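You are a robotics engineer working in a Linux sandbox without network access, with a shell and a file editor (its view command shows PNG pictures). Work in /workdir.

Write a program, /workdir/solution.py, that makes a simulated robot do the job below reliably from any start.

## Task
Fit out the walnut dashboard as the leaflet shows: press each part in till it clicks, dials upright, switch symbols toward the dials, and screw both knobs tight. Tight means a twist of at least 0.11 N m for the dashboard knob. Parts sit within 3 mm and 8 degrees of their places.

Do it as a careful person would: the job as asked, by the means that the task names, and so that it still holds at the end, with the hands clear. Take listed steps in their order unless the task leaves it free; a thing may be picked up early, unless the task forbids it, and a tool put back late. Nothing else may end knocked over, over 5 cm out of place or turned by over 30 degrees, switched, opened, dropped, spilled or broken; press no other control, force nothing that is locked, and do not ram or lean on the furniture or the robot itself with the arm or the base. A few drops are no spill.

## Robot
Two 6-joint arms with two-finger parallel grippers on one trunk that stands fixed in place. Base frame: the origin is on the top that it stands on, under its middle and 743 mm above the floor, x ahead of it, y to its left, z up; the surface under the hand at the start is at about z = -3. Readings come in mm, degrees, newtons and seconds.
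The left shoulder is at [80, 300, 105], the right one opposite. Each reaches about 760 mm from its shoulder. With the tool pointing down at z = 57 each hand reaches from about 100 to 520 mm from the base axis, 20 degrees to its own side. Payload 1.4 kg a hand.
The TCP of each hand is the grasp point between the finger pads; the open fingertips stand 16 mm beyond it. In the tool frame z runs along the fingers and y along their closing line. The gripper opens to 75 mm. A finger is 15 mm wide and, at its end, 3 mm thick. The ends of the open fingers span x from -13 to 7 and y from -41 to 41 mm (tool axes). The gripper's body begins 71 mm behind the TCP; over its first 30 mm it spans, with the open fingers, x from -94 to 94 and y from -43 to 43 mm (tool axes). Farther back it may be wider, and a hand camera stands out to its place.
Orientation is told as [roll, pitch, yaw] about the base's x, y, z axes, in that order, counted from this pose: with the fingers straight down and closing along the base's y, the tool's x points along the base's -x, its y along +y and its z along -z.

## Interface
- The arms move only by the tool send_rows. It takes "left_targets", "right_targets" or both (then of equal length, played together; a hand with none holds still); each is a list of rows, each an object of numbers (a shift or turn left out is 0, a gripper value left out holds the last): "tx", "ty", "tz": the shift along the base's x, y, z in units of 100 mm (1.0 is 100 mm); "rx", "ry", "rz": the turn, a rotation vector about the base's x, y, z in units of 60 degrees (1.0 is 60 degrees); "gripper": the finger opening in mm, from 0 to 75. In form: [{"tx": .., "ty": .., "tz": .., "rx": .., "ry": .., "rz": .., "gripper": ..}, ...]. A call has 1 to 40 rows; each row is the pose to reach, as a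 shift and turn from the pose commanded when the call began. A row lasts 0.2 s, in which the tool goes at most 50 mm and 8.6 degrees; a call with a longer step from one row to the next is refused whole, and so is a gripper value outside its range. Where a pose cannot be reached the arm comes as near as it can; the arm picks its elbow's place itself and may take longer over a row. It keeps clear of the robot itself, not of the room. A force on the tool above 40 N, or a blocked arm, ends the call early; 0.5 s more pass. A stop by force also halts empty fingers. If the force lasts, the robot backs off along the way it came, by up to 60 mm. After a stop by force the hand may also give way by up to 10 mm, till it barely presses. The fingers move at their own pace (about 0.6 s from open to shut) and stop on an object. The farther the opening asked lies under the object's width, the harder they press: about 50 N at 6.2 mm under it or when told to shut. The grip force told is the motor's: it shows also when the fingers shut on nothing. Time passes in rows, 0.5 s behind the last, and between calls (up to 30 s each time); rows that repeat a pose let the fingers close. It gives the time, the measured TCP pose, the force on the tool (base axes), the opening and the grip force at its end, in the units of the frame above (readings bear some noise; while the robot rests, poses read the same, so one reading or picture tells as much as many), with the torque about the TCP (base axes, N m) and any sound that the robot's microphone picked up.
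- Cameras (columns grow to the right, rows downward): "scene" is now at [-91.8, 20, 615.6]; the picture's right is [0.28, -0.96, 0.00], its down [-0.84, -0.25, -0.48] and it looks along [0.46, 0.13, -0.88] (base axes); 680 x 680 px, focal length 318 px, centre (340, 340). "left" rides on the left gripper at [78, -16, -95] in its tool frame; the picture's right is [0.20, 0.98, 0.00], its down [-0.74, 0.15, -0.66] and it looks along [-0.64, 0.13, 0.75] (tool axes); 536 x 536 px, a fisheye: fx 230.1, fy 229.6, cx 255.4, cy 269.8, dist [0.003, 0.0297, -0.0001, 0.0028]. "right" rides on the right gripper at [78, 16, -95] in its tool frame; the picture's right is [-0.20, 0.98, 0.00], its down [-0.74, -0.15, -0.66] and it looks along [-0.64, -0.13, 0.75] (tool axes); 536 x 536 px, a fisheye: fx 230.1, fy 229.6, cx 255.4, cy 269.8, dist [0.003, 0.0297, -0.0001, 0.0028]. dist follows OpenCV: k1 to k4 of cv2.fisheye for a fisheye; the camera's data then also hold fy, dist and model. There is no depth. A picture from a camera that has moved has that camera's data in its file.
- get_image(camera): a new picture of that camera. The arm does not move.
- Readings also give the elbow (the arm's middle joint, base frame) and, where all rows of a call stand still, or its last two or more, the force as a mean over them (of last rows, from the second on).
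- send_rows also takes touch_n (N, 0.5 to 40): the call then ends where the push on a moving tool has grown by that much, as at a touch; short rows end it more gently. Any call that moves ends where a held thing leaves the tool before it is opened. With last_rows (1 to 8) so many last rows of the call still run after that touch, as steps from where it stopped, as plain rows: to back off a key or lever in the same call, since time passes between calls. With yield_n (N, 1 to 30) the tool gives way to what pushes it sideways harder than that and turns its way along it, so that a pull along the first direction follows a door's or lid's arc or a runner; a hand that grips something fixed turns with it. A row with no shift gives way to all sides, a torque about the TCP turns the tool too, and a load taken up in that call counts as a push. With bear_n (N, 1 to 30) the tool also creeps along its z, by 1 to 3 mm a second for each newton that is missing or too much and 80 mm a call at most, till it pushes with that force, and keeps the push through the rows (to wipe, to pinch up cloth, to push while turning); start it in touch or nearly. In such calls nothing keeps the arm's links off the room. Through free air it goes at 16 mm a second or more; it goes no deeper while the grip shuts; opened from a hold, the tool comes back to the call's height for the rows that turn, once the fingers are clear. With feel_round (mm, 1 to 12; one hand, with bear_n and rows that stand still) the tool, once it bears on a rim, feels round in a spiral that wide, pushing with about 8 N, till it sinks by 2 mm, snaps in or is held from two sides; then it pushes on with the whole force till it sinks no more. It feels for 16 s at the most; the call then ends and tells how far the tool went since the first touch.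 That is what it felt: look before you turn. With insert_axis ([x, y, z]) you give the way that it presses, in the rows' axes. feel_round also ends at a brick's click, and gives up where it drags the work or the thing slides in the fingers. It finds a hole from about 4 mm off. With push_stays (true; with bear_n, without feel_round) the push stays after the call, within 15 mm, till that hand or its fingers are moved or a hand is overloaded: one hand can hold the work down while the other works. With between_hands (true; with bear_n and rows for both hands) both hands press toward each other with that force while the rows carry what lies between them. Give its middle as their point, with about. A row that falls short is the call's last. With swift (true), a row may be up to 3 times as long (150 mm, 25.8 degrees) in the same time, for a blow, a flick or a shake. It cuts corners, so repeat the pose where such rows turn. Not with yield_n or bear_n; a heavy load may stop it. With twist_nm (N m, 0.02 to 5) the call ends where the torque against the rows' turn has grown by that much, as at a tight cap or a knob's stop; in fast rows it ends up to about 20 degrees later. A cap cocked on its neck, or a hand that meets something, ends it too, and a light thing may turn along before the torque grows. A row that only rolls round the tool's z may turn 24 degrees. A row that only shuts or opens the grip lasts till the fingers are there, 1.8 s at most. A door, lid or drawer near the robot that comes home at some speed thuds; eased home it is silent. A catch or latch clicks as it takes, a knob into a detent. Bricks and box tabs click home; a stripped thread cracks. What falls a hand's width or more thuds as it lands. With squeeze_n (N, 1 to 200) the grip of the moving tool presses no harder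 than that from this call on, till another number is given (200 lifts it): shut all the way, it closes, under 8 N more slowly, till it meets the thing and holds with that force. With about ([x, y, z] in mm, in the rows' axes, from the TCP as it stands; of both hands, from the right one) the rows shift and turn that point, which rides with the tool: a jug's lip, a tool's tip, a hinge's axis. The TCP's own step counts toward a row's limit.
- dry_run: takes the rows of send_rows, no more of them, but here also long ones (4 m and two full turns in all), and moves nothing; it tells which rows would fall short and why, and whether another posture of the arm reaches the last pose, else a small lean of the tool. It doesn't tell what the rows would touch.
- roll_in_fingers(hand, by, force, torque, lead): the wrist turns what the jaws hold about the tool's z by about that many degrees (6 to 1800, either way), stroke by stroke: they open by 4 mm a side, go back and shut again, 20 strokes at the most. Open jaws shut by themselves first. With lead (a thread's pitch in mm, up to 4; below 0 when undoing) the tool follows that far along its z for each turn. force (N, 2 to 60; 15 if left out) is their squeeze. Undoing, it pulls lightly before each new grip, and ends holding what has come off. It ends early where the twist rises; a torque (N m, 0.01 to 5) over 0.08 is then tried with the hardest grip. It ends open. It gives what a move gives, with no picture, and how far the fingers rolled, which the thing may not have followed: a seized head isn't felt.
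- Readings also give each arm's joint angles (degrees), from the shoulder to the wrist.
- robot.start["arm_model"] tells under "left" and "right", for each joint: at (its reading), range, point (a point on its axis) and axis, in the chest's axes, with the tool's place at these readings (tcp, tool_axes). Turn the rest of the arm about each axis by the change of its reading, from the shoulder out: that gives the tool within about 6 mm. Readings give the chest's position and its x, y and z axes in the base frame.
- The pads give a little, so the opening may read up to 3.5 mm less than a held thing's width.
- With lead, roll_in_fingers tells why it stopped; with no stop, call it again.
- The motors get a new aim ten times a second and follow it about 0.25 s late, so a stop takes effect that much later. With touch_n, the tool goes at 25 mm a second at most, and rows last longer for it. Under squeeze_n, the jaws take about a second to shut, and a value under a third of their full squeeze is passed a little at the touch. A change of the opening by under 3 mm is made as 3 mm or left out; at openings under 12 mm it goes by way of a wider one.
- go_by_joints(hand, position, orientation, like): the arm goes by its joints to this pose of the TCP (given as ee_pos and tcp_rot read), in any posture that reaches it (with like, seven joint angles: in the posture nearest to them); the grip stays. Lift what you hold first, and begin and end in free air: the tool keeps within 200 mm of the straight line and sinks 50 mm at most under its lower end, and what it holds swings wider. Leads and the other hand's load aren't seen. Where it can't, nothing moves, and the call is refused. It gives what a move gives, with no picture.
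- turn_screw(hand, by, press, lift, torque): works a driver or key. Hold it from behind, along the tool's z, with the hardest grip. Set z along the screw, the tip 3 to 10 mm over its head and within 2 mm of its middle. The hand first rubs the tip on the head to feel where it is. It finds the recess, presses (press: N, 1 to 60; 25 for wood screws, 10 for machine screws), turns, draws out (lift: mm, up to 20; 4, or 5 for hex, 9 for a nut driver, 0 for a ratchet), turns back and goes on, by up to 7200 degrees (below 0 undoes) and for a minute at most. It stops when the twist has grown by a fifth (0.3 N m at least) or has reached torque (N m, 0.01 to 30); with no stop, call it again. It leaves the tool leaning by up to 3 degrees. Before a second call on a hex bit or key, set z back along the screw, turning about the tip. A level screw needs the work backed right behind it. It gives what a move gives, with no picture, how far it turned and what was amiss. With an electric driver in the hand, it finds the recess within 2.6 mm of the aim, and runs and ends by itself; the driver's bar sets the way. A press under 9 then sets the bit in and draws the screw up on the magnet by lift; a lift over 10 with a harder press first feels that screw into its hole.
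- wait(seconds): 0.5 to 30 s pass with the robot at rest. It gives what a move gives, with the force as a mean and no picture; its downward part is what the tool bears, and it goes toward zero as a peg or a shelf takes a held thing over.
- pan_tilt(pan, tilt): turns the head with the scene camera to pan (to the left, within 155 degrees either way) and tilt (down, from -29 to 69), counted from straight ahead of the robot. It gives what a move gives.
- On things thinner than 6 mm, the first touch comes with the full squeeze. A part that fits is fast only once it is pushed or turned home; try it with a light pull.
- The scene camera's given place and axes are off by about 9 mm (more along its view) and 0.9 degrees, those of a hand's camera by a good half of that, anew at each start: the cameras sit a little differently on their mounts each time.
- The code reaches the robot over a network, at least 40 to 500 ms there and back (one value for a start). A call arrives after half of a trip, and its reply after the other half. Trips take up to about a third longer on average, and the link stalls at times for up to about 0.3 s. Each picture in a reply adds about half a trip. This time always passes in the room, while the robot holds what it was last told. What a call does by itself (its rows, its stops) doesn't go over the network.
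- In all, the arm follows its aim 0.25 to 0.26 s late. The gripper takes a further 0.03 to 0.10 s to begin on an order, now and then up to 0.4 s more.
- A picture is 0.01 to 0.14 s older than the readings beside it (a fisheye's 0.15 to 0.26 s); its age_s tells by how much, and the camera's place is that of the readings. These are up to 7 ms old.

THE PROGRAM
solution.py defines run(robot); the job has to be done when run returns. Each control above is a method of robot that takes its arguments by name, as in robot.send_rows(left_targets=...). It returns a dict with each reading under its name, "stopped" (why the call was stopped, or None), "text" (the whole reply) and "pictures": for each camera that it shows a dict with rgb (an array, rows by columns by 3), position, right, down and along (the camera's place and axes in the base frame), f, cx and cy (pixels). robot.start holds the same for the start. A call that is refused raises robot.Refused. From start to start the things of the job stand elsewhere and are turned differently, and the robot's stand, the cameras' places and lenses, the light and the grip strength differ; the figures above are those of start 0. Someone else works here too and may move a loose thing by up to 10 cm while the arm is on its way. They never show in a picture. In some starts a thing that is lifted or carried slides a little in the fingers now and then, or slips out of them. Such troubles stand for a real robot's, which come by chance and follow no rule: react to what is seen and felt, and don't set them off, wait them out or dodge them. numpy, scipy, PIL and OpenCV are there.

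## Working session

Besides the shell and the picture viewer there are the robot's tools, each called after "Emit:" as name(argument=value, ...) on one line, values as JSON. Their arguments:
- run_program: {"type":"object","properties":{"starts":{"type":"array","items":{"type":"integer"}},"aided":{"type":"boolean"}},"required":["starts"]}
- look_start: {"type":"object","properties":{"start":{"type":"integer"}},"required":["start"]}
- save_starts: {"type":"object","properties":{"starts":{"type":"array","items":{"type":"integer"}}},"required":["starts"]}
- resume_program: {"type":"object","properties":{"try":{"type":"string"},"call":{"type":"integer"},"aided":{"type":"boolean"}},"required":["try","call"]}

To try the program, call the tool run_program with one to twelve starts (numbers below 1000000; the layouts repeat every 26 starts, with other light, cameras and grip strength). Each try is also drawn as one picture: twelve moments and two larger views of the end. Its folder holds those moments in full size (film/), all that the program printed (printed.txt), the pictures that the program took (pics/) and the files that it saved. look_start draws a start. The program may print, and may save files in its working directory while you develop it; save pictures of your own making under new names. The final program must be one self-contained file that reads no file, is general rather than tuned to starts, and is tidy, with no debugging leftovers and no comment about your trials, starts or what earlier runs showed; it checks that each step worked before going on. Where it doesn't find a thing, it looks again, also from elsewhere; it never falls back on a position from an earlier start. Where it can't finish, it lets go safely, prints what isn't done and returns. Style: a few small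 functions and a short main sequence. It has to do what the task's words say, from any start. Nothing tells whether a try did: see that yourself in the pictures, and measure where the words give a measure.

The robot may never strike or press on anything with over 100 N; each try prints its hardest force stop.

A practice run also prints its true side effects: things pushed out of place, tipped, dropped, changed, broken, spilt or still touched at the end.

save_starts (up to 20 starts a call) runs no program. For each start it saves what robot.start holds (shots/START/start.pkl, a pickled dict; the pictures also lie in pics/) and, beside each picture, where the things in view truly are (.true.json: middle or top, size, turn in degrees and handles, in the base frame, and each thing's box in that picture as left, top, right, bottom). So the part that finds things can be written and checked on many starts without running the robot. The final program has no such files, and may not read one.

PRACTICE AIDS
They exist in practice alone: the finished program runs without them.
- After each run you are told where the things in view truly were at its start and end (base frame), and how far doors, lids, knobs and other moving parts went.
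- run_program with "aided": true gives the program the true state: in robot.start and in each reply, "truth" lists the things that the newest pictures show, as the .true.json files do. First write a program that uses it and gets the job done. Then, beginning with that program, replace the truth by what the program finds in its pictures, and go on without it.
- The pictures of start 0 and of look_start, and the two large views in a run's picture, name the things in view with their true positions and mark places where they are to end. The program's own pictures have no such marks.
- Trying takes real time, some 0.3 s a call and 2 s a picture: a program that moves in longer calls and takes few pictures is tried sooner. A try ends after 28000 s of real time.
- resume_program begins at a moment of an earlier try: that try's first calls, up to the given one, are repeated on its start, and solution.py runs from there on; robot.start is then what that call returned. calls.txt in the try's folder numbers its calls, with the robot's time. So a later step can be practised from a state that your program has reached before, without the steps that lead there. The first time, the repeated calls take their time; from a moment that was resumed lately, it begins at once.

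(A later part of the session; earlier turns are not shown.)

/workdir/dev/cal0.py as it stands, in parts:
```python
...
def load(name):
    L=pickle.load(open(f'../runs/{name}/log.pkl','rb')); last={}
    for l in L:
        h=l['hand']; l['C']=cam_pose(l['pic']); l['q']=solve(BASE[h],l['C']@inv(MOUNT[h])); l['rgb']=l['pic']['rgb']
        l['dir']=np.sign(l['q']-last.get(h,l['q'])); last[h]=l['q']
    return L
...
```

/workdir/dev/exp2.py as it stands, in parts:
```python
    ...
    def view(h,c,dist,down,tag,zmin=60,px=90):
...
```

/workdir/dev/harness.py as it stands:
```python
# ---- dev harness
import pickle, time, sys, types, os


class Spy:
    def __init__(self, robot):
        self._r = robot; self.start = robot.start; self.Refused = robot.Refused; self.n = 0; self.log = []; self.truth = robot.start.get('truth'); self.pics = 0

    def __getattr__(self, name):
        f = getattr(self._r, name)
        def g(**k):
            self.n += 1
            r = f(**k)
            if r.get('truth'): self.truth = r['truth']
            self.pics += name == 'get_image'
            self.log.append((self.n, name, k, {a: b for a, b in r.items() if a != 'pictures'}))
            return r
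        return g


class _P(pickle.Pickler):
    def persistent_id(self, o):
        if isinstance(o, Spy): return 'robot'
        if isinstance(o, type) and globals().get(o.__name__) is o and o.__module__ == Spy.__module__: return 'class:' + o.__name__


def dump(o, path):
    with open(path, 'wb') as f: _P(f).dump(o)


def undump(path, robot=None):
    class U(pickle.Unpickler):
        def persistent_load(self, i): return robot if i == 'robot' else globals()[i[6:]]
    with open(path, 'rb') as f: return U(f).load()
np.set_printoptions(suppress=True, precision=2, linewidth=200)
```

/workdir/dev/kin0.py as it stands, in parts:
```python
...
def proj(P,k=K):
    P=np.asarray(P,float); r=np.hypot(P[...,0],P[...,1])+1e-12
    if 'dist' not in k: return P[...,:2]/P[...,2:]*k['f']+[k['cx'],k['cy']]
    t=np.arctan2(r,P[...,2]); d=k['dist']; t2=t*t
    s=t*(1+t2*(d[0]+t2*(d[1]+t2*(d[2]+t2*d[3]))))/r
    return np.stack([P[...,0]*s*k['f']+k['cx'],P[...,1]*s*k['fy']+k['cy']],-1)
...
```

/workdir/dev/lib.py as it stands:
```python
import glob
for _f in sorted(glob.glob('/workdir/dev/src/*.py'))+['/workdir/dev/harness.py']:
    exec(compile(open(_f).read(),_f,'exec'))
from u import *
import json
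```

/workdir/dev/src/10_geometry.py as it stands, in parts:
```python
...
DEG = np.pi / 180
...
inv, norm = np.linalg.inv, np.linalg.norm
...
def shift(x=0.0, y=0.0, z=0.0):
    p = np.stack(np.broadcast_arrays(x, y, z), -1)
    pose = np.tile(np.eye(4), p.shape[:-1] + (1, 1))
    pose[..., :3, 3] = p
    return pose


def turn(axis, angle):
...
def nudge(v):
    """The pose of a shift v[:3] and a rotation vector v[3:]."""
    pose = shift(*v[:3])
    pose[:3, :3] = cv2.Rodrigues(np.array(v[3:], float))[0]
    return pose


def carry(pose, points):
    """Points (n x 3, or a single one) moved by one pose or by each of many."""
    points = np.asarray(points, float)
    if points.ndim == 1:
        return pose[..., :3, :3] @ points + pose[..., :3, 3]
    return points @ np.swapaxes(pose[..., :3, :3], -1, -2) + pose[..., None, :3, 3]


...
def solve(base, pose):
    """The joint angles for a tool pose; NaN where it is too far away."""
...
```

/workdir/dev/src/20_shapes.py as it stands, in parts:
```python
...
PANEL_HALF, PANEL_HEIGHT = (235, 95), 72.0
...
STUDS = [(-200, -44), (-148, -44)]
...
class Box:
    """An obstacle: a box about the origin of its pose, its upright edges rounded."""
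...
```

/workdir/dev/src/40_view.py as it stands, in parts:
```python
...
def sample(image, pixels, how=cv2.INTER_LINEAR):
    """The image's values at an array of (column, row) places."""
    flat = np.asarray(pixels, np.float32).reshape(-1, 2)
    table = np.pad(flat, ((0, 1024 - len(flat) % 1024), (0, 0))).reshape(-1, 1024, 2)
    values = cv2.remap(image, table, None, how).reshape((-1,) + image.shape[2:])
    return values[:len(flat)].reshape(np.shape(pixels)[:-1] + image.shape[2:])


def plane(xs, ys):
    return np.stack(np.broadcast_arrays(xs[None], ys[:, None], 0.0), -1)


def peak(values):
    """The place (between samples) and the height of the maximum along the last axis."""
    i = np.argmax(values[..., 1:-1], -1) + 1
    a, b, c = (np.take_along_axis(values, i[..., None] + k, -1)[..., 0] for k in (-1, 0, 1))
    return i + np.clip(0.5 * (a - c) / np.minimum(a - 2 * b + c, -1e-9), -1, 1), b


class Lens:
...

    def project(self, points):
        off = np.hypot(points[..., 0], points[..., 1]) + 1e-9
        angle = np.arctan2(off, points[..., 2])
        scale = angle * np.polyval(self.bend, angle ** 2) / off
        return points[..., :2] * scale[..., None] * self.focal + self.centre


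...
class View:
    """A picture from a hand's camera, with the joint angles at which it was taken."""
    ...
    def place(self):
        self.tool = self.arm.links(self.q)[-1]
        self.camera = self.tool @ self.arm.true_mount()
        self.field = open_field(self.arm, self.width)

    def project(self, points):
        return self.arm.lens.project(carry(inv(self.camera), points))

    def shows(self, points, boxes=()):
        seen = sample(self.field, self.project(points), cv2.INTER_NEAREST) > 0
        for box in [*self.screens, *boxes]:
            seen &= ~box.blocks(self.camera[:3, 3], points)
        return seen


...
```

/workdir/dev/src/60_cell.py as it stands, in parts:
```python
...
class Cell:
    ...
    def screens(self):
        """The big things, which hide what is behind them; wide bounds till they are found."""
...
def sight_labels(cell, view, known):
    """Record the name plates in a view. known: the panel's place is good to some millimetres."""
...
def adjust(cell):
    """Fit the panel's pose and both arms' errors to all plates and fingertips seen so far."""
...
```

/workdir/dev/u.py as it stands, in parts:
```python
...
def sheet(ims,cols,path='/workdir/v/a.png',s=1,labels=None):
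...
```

View /workdir/v/a.png

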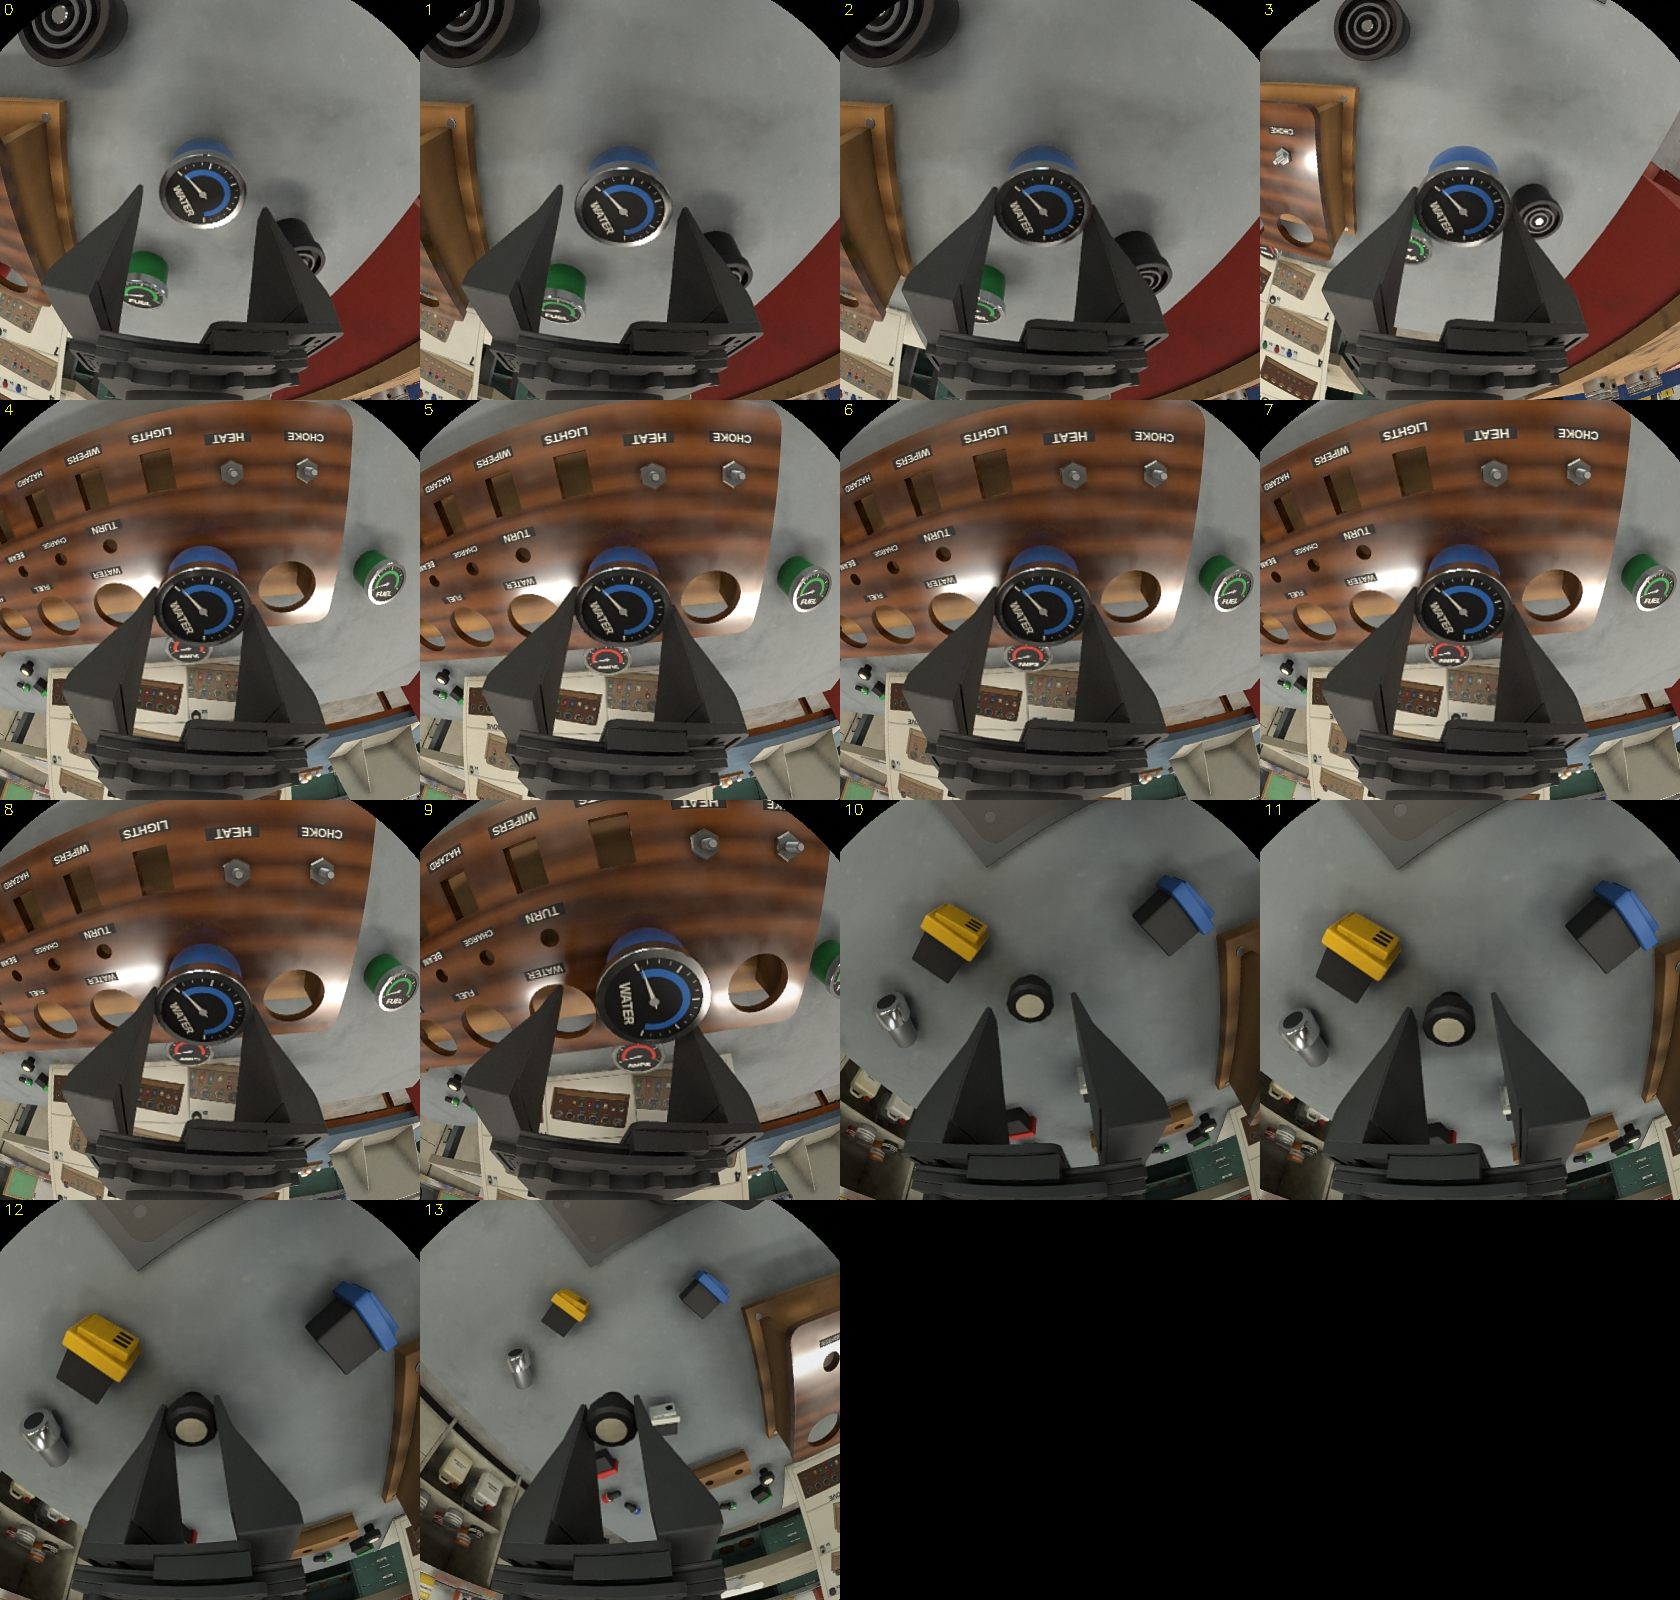

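```bash
cd /workdir/dev && python - <<'EOF'
from cal0 import *
L=pickle.load(open('L006_start5.pkl','rb')); o=[];lab=[]
for i in [11,12,15,17,30,31,32,33,34,35,36,38,39,40,42,45,46,49,50,51,52,53]:
    l=L[i]; c=proj(carry(inv(l['Ct']),np.array(l['tag']['centre']))); h=60 if i<30 else 45
    o.append(cv2.resize(cv2.getRectSubPix(l['rgb'],(2*h,2*h),tuple(map(float,c))),(300,300),interpolation=cv2.INTER_CUBIC)); lab.append(i)
from lib import *
cell,views,log=undump('../runs/008_start5/state.pkl')
for i,c in((10,(240,238)),(13,(434,322))):
    h=45 if i==10 else 25
    o.append(cv2.resize(cv2.getRectSubPix(views[i].rgb,(2*h,2*h),c),(300,300),interpolation=cv2.INTER_CUBIC)); lab.append(i)
sheet([255*(m/255)**.75 for m in o],6,labels=lab)
EOF
```

```text
(no output)
```

View /workdir/v/a.png

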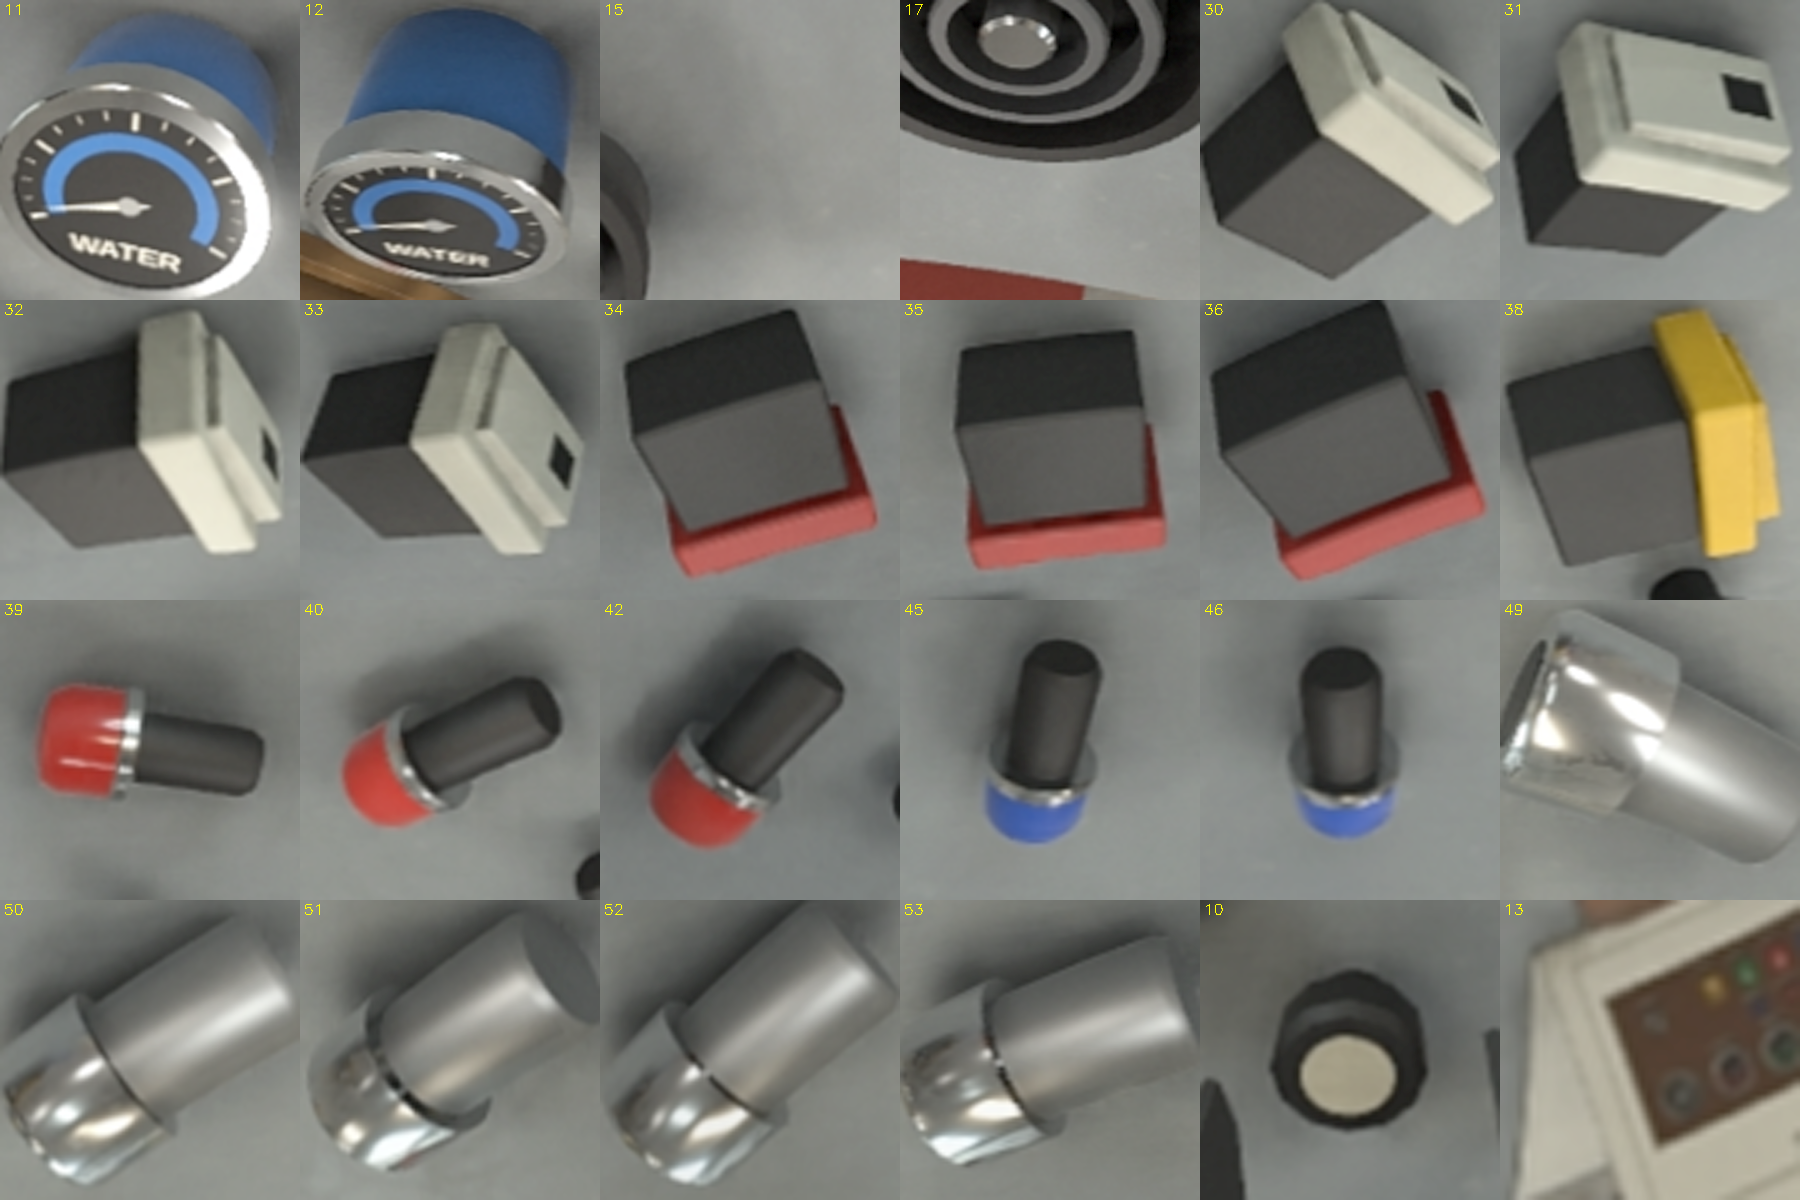

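```bash
cd /workdir/dev && cat > data.py <<'EOF'
from lib import *
def load(name):
    cell,V,log,start=undump(f'/workdir/runs/{name}/state.pkl')
    if name.startswith('007'):
        adjust(cell)
        for a in cell.arms:
            cell.sightings[a]=[]
            for v in V[a.name]: v.place(); sight_labels(cell,v,True)
        adjust(cell); cell.leaflet = cell.panel @ shift(0, 203, -PANEL_HEIGHT)
        for v in V['survey']: v.screens=v.screens[:-3]+cell.screens()
    for k in V:
        for v in V[k]: v.place()
    T={}
    for l in log:
        for t in l[3].get('truth') or []: T[(t['name'],*t['centre'])]=t
    return cell,V,list(T.values())
EOF
python - <<'EOF'
from data import *
o=[]
for n in ('007_start0','007_start10'):
    cell,V,T=load(n)
    print([ (t['name'],t['centre'],t['size'],t['yaw']) for t in T if not any(w in t['name'] for w in('dial','vent','switch','lamp','lighter'))])
    G=carry(shift(z=cell.table+6)@turn(Z,-90*DEG),plane(np.arange(-850,850,2.),np.arange(760,-140,-2.)))
    S=np.array([np.where(v.shows(G)[...,None]&(norm(G-v.camera[:3,3],axis=-1)<560)[...,None],sample(v.rgb,v.project(G)),np.nan) for v in V['survey']])
    print(np.nanmedian(S,(1,2)).T)
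    o.append(np.nan_to_num(np.nanmedian(S,0))); o.append(np.isfinite(S[...,0]).sum(0)*40)
sheet(o,2)
EOF
```

```text
[('dashboard knob', [232.0, -124.0, 10.0], [28.0, 28.0, 26.0], 146.0), ('dashboard knob', [316.0, -180.0, 10.0], [28.0, 28.0, 26.0], -14.0), ('drilled block', [429.0, -177.0, 10.0], [140.0, 40.0, 26.0], -92.0), ('dashboard leaflet', [612.0, 173.0, 129.0], [420.0, 193.0, 265.0], -92.0)]
[[141. 150. 153. 133. 138. 135. 147. 137. 146. 144. 135. 131. 145. 127.]
 [139. 145. 153. 129. 137. 135. 143. 138. 146. 141. 135. 130. 146. 125.]
 [132. 131. 145. 120. 129. 127. 130. 131. 138. 132. 129. 123. 139. 117.]]
[('dashboard knob', [120.0, 7.0, 12.0], [28.0, 28.0, 26.0], -126.0), ('dashboard knob', [466.0, 102.0, 12.0], [28.0, 28.0, 26.0], 24.0)]
[[102. 120. 117. 100. 112. 108. 115. 109. 113. 108. 131. 125. 116. 139. 133. 129.]
 [103. 124. 116. 105. 116. 108. 116. 113. 119. 109. 138. 130. 121. 144. 139. 136.]
 [101. 127. 111. 106. 118. 105. 113. 113. 122. 108. 143. 134. 126. 148. 143. 142.]]<stdin>:9: RuntimeWarning: All-NaN slice encountered
```

View /workdir/v/a.png

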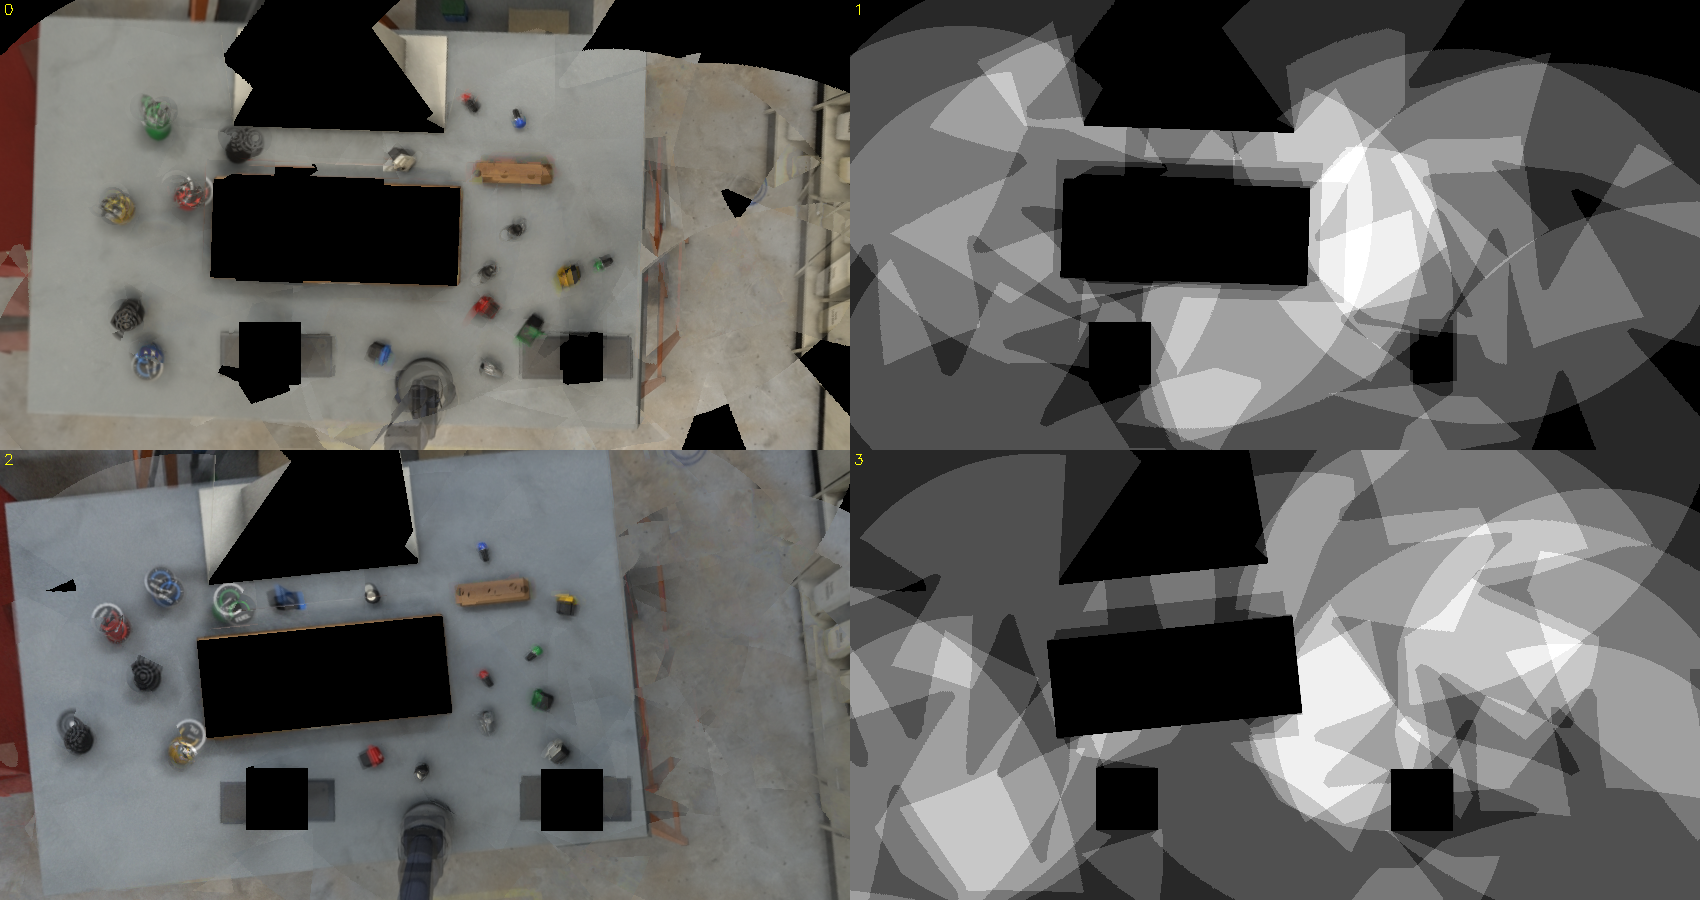

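```bash
cd /workdir/dev && cat > src/25_parts.py <<'EOF'
# ---------------------------------------------------------------- the parts

BLACK, PAINT, CREAM, METAL = range(4)


class Shape:
    """A body stacked along z from rings: (z, half width, finish up to the next ring).

    z = 0 rests on the panel once the part is home. With oblong, it has corners and is that much longer in y.
    """

    def __init__(self, name, rings, rests, oblong=None):
        self.name, self.oblong = name, oblong
        self.z, self.r, finishes = np.array(rings, float).T
        self.bottom, self.top = self.z[0], self.z[-1]
        self.half = np.array([self.r.max(), self.r.max() + (oblong or 0), (self.top - self.bottom) / 2])
        self.middle = np.array([0, 0, self.bottom + self.half[2]])
        cuts = np.ceil(np.hypot(np.diff(self.z), np.diff(self.r)) / 4)
        steps = np.concatenate([i + np.arange(n) / n for i, n in enumerate(cuts)] + [[len(cuts)]])
        z, r = (np.interp(steps, np.arange(len(rings)), column)[:, None] for column in (self.z, self.r))
        x, y = np.cos(np.arange(41) * np.pi / 20), np.sin(np.arange(41) * np.pi / 20)
        if oblong:
            x, y = [x, y] / np.maximum(abs(x), abs(y))
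        self.mesh(np.stack([r * x, (r + (oblong or 0)) * y, z + 0 * x], -1), finishes[steps[:-1].astype(int)])
        poses = [turn(Y, tilt * DEG) @ turn(Z, spin * DEG) @ shift(*-self.middle) for tilt, spin in rests]
        self.rests = [shift(z=-carry(pose, self.edges)[:, 2].min()) @ pose for pose in poses]

    def mesh(self, corners, finishes):
        """Facets with their areas and finishes, and the edges between each two of them."""
        a, b, c, d = corners[:-1, :-1], corners[:-1, 1:], corners[1:, 1:], corners[1:, :-1]
        self.facets, self.areas = (a + b + c + d).reshape(-1, 3) / 4, np.cross(c - a, d - b).reshape(-1, 3) / 2
        self.finishes = np.repeat(finishes, a.shape[1]).astype(int)
        index = np.arange(len(self.facets)).reshape(a.shape[:2])
        self.edges = np.concatenate([b + c, (c + d)[:-1]]).reshape(-1, 3) / 2
        self.spans = np.concatenate([c - b, (c - d)[:-1]]).reshape(-1, 3)
        self.between = np.stack([np.r_[index, index[:-1]].ravel(), np.r_[np.roll(index, -1, 1), index[1:]].ravel()])

    def exposed(self, points, eye):
        """Whether the body leaves the line from each point to the eye free."""
        rays = (eye - points) / norm(eye - points, axis=1, keepdims=True)
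        x, y, z = (points + rays * np.array([1, 2, 4, 7, 10, 14, 19, 25, 32, 40])[:, None, None]).T
        r = np.maximum(abs(x), abs(y) - self.oblong) if self.oblong else np.hypot(x, y)
        return (r > np.interp(z, self.z, self.r, 0, 0) - 0.4).all(1)

    def aspect(self, eye):
        """What an eye sees: the outlines' edges, and the facets with their apparent areas."""
        rays = eye - self.facets
        areas = (self.areas * rays).sum(1) / norm(rays, axis=1)
        looks = np.where(areas > 0, self.finishes, -1)[self.between]
        edges, facets = np.flatnonzero(looks[0] != looks[1]), np.flatnonzero(areas > 0)[::2]
        facets = facets[self.exposed(self.facets[facets], eye)]
        return edges[self.exposed(self.edges[edges], eye)], facets, 2 * areas[facets]


def bezelled(body, rim):
    return [(-35, 0, body), (-35, 24, body), (-33, 25.7, body), (0, 25.7, rim), (0, 29, rim), (8, 29, rim), (9, 28, rim)]


# Rests are (tilt, spin) in degrees; the first is how the part is delivered.
DIAL = Shape("dial", bezelled(PAINT, METAL) + [(9, 25, BLACK), (9, 0, BLACK)], [(0, 0), (85, 0), (180, 0)])
VENT = Shape("vent", bezelled(BLACK, BLACK) + [(9, 5, METAL), (9, 0, METAL)], [(0, 0), (85, 0), (180, 0)])
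LAMP = Shape("lamp", [(-21, 0, BLACK), (-21, 4.3, BLACK), (-19, 5.8, BLACK), (0, 5.8, METAL), (0, 9.5, METAL),
                      (3, 9.5, METAL), (3, 9, PAINT), (11, 9, PAINT), (14, 7.5, PAINT), (15, 5, PAINT), (15, 0, PAINT)],
             [(90, 0), (79, 0), (0, 0), (180, 0)])
SWITCH = Shape("switch", [(-26, 0, BLACK), (-26, 10, BLACK), (0, 10, PAINT), (0, 12.5, PAINT), (8, 12.5, PAINT),
                          (8, 9, PAINT), (11, 9, PAINT), (11, 0, PAINT)], [(84, 0), (83.4, 90), (0, 0), (180, 0)], 4.2)
LIGHTER = Shape("lighter", [(-26, 0, METAL), (-26, 9, METAL), (-24, 10.3, METAL), (0, 10.3, METAL), (0, 13.5, METAL),
                            (14, 13.5, METAL), (16, 11.5, METAL), (16, 9, BLACK), (16, 0, BLACK)], [(83, 0), (0, 0), (180, 0)])
KNOB = Shape("knob", [(0, 0, BLACK), (0, 7, BLACK), (10, 7, BLACK), (10, 14, BLACK), (24, 14, BLACK), (26, 12, BLACK),
                      (26, 8.5, CREAM), (26, 0, CREAM)], [(0, 0), (90, 0), (180, 0)])
BLOCK = Shape("block", [(0, 0, PAINT), (0, 20, PAINT), (26, 20, PAINT), (26, 0, PAINT)], [(0, 0)], 50)

HUES = {"red": (0, 13), "wooden": (27, 11), "yellow": (47, 11), "green": (135, 35), "blue": (220, 30)}
# The leaflet's steps: shape, colour and place on the panel.
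JOBS = [(DIAL, "yellow", -114, 54), (DIAL, "blue", -38, 54), (DIAL, "green", 38, 54), (DIAL, "red", 114, 54),
        (VENT, "black", -190, 54), (VENT, "black", 190, 54),
        (LAMP, "green", -50, -5), (LAMP, "red", 0, -5), (LAMP, "blue", 50, -5),
        (SWITCH, "white", -100, -52), (SWITCH, "blue", -50, -52), (SWITCH, "red", 0, -52),
        (SWITCH, "green", 50, -52), (SWITCH, "yellow", 100, -52), (LIGHTER, "chrome", 190, -44),
        (KNOB, "black", *STUDS[0]), (KNOB, "black", *STUDS[1])]


class Part:
    def __init__(self, shape, colour, *place):
        self.shape, self.colour, self.place = shape, colour, place
        self.name = f"{colour} {shape.name}"
        self.pose, self.done = None, False

    def centre(self):
        return carry(self.pose, self.shape.middle)

    def box(self):
        shape = self.shape
        return Box(self.pose @ shift(*shape.middle), shape.half, 0 if shape.oblong else shape.half[0])


EOF
cat > src/50_finding.py <<'EOF'
# ---------------------------------------------------------------- finding parts

PITCH = 1.5  # of the grid on which places are tried


def evidence(rgb, colour):
    """From -1 to 1, how much each pixel (1 = the table's grey) looks like each finish."""
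    hue, saturation, value = cv2.split(cv2.cvtColor(rgb, cv2.COLOR_RGB2HSV))
    vivid = np.clip((saturation * value / (value + 0.15) - 0.22) / 0.1, -1, 1)
    black = np.minimum((0.66 - value) / 0.22, -vivid)
    cream = np.minimum((value + 2.5 * (rgb[..., 1] - rgb[..., 2]) - 1.15) / 0.2, (0.4 - saturation) / 0.1)
    paint = cream
    if colour in HUES:
        middle, spread = HUES[colour]
        paint = np.minimum(vivid, (spread - abs((hue - middle + 180) % 360 - 180)) / 3)
    glint = cv2.morphologyEx(value, cv2.MORPH_GRADIENT, np.ones((3, 3))) / 0.15 - 0.5
    return np.clip([black, paint, cream, np.minimum(np.minimum(glint, 0.5 - vivid), 0.7 - black)], -1, 1)


def edge_field(rgb):
    """The strength of edges (0 to 1) times the cosine and sine of twice their direction."""
    rgb = cv2.GaussianBlur(np.log(rgb + 0.25), (0, 0), 0.7)
    rows, columns = np.gradient(rgb, axis=(0, 1))
    field = ((rows - 1j * columns) ** 2).mean(-1)
    field /= abs(field) + 0.05 ** 2
    return [field.real, field.imag]


def match(view, part, poses, reach, boxes):
    """How well the view agrees with each pose, shifted over a grid: the score and its greatest possible value."""
    shape, eye = part.shape, view.camera[:3, 3]
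    centre = carry(poses[0], shape.middle)
    size = int(1.5 * norm(shape.half) / PITCH) + 4
    steps = PITCH * np.arange(-size - reach, size + reach + 1)
    area = centre + plane(steps, steps)
    rgb, seen = sample(view.balanced(), view.project(area)), view.shows(area, boxes)
    layers = (np.array([*evidence(rgb, part.colour), *edge_field(rgb), seen]) * seen).astype(np.float32)
    windows = np.lib.stride_tricks.sliding_window_view(layers, (2 * reach + 1,) * 2, (1, 2))

    def cast(points):
        return ((eye + (points - eye) * (centre[2] - eye[2]) / (points[:, 2:] - eye[2]) - centre) / PITCH + size)[:, :2]

    results = []
    for pose in poses:
        edges, facets, areas = shape.aspect(carry(inv(pose), eye))
        places = cast(carry(pose, shape.edges[edges]))
        spans = (cast(carry(pose, shape.edges[edges] + shape.spans[edges])) - places) @ [1, 1j]
        spans = PITCH * spans ** 2 / (abs(spans) + 1e-9)
        places = np.vstack([cast(carry(pose, shape.facets[facets])), places, places])
        columns, rows = np.clip(places.round().astype(int), 0, 2 * size).T
        kinds = np.r_[shape.finishes[facets], np.repeat([4, 5], len(edges))]
        weights = np.float32([np.r_[areas / 6, spans.real, spans.imag], np.r_[areas / 6, abs(spans), 0 * abs(spans)]])
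        results.append([np.tensordot(w, windows[k, rows, columns], 1) for w, k in zip(weights, (kinds, 6))])
        results[-1][1] += 0.1 * weights[1].sum()
    return np.moveaxis(results, 1, 0)


def search(views, part, place, rests, reach=15, boxes=()):
    """The best agreement (up to about 0.8) and pose of the part at rest near a place on a level top."""
    poses = []
    for rest in rests:
        period = 360 if abs(rest[2, 2]) < 0.9 else 180 if part.shape.oblong else 1
        poses += list(shift(*place) @ turn(Z, np.arange(0, period, 12) * DEG) @ rest)
    reach = int(reach / PITCH)
    score, most = sum(match(view, part, poses, reach, boxes) for view in views)
    best = np.unravel_index(np.argmax(score / most), score.shape)
    return (score / most)[best], shift(PITCH * (best[2] - reach), PITCH * (best[1] - reach)) @ poses[best[0]]


def edge_misses(view, shape, poses, reach, boxes):
    """Across the first pose's outline: how far the picture's edges and the other poses' outlines lie from it."""
    edges = shape.aspect(carry(inv(poses[0]), view.camera[:3, 3]))[0]
    edges = edges[view.shows(carry(poses[0], shape.edges[edges]), boxes)]
    pixels = view.project(carry(poses, shape.edges[edges]))
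    spans = view.project(carry(poses[0], shape.edges[edges] + shape.spans[edges])) - pixels[0]
    lengths = norm(spans, axis=1) + 1e-9
    normals = spans[:, ::-1] * [1, -1] / lengths[:, None]
    steps = np.arange(-reach - 1, reach + 1.1, 0.5)
    places = pixels[0, :, None] + steps[:, None] * normals[:, None]
    lines = np.mean([sample(view.balanced(), places + spans[:, None] * side) for side in (-0.33, 0, 0.33)], 0)
    slopes = norm(lines[:, 3:] - lines[:, :-3], axis=-1)
    middles = (steps[3:] + steps[:-3]) / 2
    where, height = peak(slopes * np.exp(-0.7 * (middles / reach) ** 2))
    weights = lengths * np.clip(height / 0.15 - 0.15, 0, 1)
    return ((pixels[1:] - pixels[0]) * normals).sum(-1).T, middles[0] + where / 2, weights


def refine(views, shape, pose, spread, axes=np.eye(4), boxes=(), reaches=(5, 4, 3, 2, 2)):
    """Draw a pose onto the pictures' edges, within a spread (3 shifts, 3 turns) along the given axes.

    Gives the pose and the share of its outline that lies on edges.
    """
    frame = shift(*carry(pose, shape.middle) - axes[:3, 3]) @ axes
    values, share = np.zeros(6), 0.0

    def moved(amounts):
        return frame @ nudge(amounts * spread) @ inv(frame) @ pose

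    for reach in reaches:
        poses = np.array([moved(values + step) for step in np.r_[np.zeros((1, 6)), 0.01 * np.eye(6)]])
        slopes, misses, weights = map(np.concatenate, zip(*[edge_misses(v, shape, poses, reach, boxes) for v in views]))
        slopes, step = slopes / 0.01, np.zeros(6)
        for scale in (reach, reach / 2, reach / 3, reach / 3):
            trusted = slopes.T * weights / 8 / (1 + ((misses - slopes @ step) / scale) ** 2)
            step = np.linalg.solve(trusted @ slopes + np.eye(6), trusted @ misses - values)
        values += step
        share = ((weights > 0) & (abs(misses - slopes @ step) < 0.9)).sum() / max(len(misses), 20)
    return moved(values), share


EOF
python - <<'EOF'
p='src/40_view.py'; s=open(p).read()
s=s.replace('''    def project(self, points):
        return self.arm.lens''','''    def balanced(self):
        """The picture in units of the table's grey."""
        return self.rgb / self.arm.grey

    def project(self, points):
        return self.arm.lens''')
open(p,'w').write(s)
EOF
cat >> data.py <<'EOF'
NAMES={'oil':(DIAL,'yellow'),'water':(DIAL,'blue'),'fuel':(DIAL,'green'),'amps':(DIAL,'red'),'air':(VENT,'black'),'lights':(SWITCH,'white'),'wipers':(SWITCH,'blue'),'hazard':(SWITCH,'red'),'fan':(SWITCH,'green'),'fog':(SWITCH,'yellow'),'green':(LAMP,'green'),'red':(LAMP,'red'),'blue':(LAMP,'blue'),'cigar':(LIGHTER,'chrome'),'drilled':(BLOCK,'wooden')}
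def kind(t): return (KNOB,'black') if 'knob' in t['name'] else NAMES.get(t['name'].split()[0])
def draw(v,shape,pose,size=240,h=None,g=.75):
    c=v.project(carry(pose,shape.middle)); h=h or int(1.25*norm(shape.half)*235/norm(v.camera[:3,3]-carry(pose,shape.middle)))+4
    m=cv2.resize(cv2.getRectSubPix(v.rgb,(2*h,2*h),tuple(map(float,c))),(size,size),interpolation=cv2.INTER_CUBIC); m=(255*(m/255)**g).astype(np.uint8)
    e=shape.aspect(carry(inv(pose),v.camera[:3,3]))[0]; P=carry(pose,shape.edges[e])
    for p,ok in zip(v.project(P),v.shows(P)): cv2.circle(m,(((p-c)*size/2/h+size/2-.5)*8).astype(int).tolist(),7,(255,0,255) if ok else (0,255,255),-1,cv2.LINE_AA,3)
    return m
EOF
cat > t4.py <<'EOF'
from data import *
cell,V,T=load('007_start5'); L=pickle.load(open('L006_start5.pkl','rb'))
for a in cell.arms: a.grey=np.float32([115,117,112])
o=[]
for idx in (range(10,15),range(30,34),range(34,38),range(39,44),range(44,49),range(49,54)):
    vs=[]
    for i in idx:
        l=L[i]; a=cell.arms[l['hand']=='right']; v=View(a,l['rgb'],[]); v.camera=l['Ct']; vs.append(v)
    t=l['tag']; p=Part(*kind(t)); t0=time.time()
    s,P=search(vs,p,[*t['centre'][:2],-2],p.shape.rests); t1=time.time()
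    P,sh=refine(vs,p.shape,P,np.array([3,3,2,.001,.001,.2]))
    print(t['name'],t['centre'],t['yaw'],t['tilt'],s,sh,carry(P,p.shape.middle),np.degrees(np.arctan2(P[1,2],P[0,2])),np.degrees(np.arccos(P[2,2])),t1-t0,time.time()-t1)
    for v in vs:
        s1,P1=search([v],p,[*t['centre'][:2],-2],p.shape.rests); P1,sh=refine([v],p.shape,P1,np.array([3,3,.01,.001,.001,.2]))
        print('    ',round(s1,2),round(sh,2),carry(P1,p.shape.middle),np.degrees([np.arctan2(P1[1,2],P1[0,2]),np.arccos(P1[2,2])]))
    o+=[draw(v,p.shape,P,300) for v in vs[:4]]
sheet(o,6)
EOF
python t4.py
```

```text
water dial gauge [283.0, 306.0, 20.0] 33.0 0 0.48866564 0.6919014084507042 [284.25 305.38  18.68] -57.458738218066614 0.0231216032635905 0.09585857391357422 0.12580585479736328
     0.56 0.7 [283.76 304.65  20.  ] [38.07  0.01]
     0.44 0.75 [283.82 306.    20.  ] [-67.93   0.01]
     0.58 0.87 [283.79 306.76  20.  ] [-50.22   0.  ]
     0.58 0.82 [283.16 306.92  20.  ] [-50.32   0.  ]
     0.55 0.87 [283.96 306.35  20.  ] [-60.89   0.  ]
lights switch [287.0, -432.0, 10.0] -22.0 84 0.5220397 0.5880681818181818 [ 289.38 -432.24    8.77] 159.4579157343002 83.98123168386638 0.13832736015319824 0.10489892959594727
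     0.51 0.51 [ 288.53 -432.67    9.88] [160.06  84.  ]
     0.59 0.66 [ 288.61 -432.9     9.88] [160.71  84.  ]
     0.48 0.49 [ 288.34 -432.72    9.88] [160.74  84.  ]
     0.53 0.7 [ 288.16 -432.42    9.88] [161.57  84.  ]
hazard switch [313.0, -543.0, 10.0] 175.0 84 0.5853357 0.6942857142857143 [ 314.23 -543.09    8.74] -5.168234580709559 84.00363988759163 0.13907408714294434 0.10439062118530273
     0.59 0.85 [ 313.26 -543.14    9.88] [-5.76 84.  ]
     0.64 0.81 [ 315.29 -541.73    9.88] [-5.39 84.  ]
     0.6 0.78 [ 312.72 -542.92    9.88] [-6.84 84.  ]
     0.66 0.75 [ 313.65 -543.15    9.88] [-4.41 84.  ]
red warning lamp [392.0, -584.0, 8.0] 93.0 90 0.6017471 0.7445482866043613 [ 392.14 -583.88    6.97] -87.73906768762271 89.99803905547823 0.13571953773498535 0.12361431121826172
     0.64 0.75 [ 391.83 -583.53    7.5 ] [-87.3  90. ]
     0.6 0.83 [ 392.02 -583.6     7.5 ] [-87.45  90.  ]
     0.59 0.89 [ 392.02 -583.81    7.5 ] [-87.02  90.  ]
     0.64 0.75 [ 391.8  -583.81    7.5 ] [-87.77  90.  ]
     0.61 0.68 [ 390.62 -583.11    7.5 ] [-87.86  90.  ]
blue warning lamp [447.0, -575.0, 8.0] -172.0 90 0.5546202 0.6343283582089553 [ 447.29 -576.01    4.92] 10.091698662405669 79.00263885761782 0.1409304141998291 0.12259078025817871
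     0.73 0.63 [ 447.38 -575.48    6.71] [11.52 79.  ]
     0.63 0.9 [ 446.05 -575.97    7.5 ] [ 7.87 90.  ]
     0.61 0.94 [ 446.12 -576.03    7.5 ] [ 7.88 90.  ]
     0.54 0.8 [ 444.1  -575.85    6.71] [15.43 79.  ]
     0.57 0.78 [ 447.06 -575.75    7.5 ] [ 8.36 90.  ]
cigar lighter [138.0, -530.0, 11.0] -34.0 83 0.47055662 0.7644341801385681 [ 139.29 -530.45   10.52] 145.83523152998595 83.00291335744257 0.07780003547668457 0.12346005439758301
     0.51 0.85 [ 139.33 -530.43   10.71] [146.09  83.  ]
     0.54 0.8 [ 138.78 -530.77   10.71] [145.93  83.  ]
     0.45 0.53 [ 131.39 -528.48   10.71] [157.74  83.  ]
     0.48 0.81 [ 139.65 -530.14   10.71] [145.8  83. ]
     0.48 0.88 [ 139.29 -530.42   10.71] [145.83  83.  ]
```

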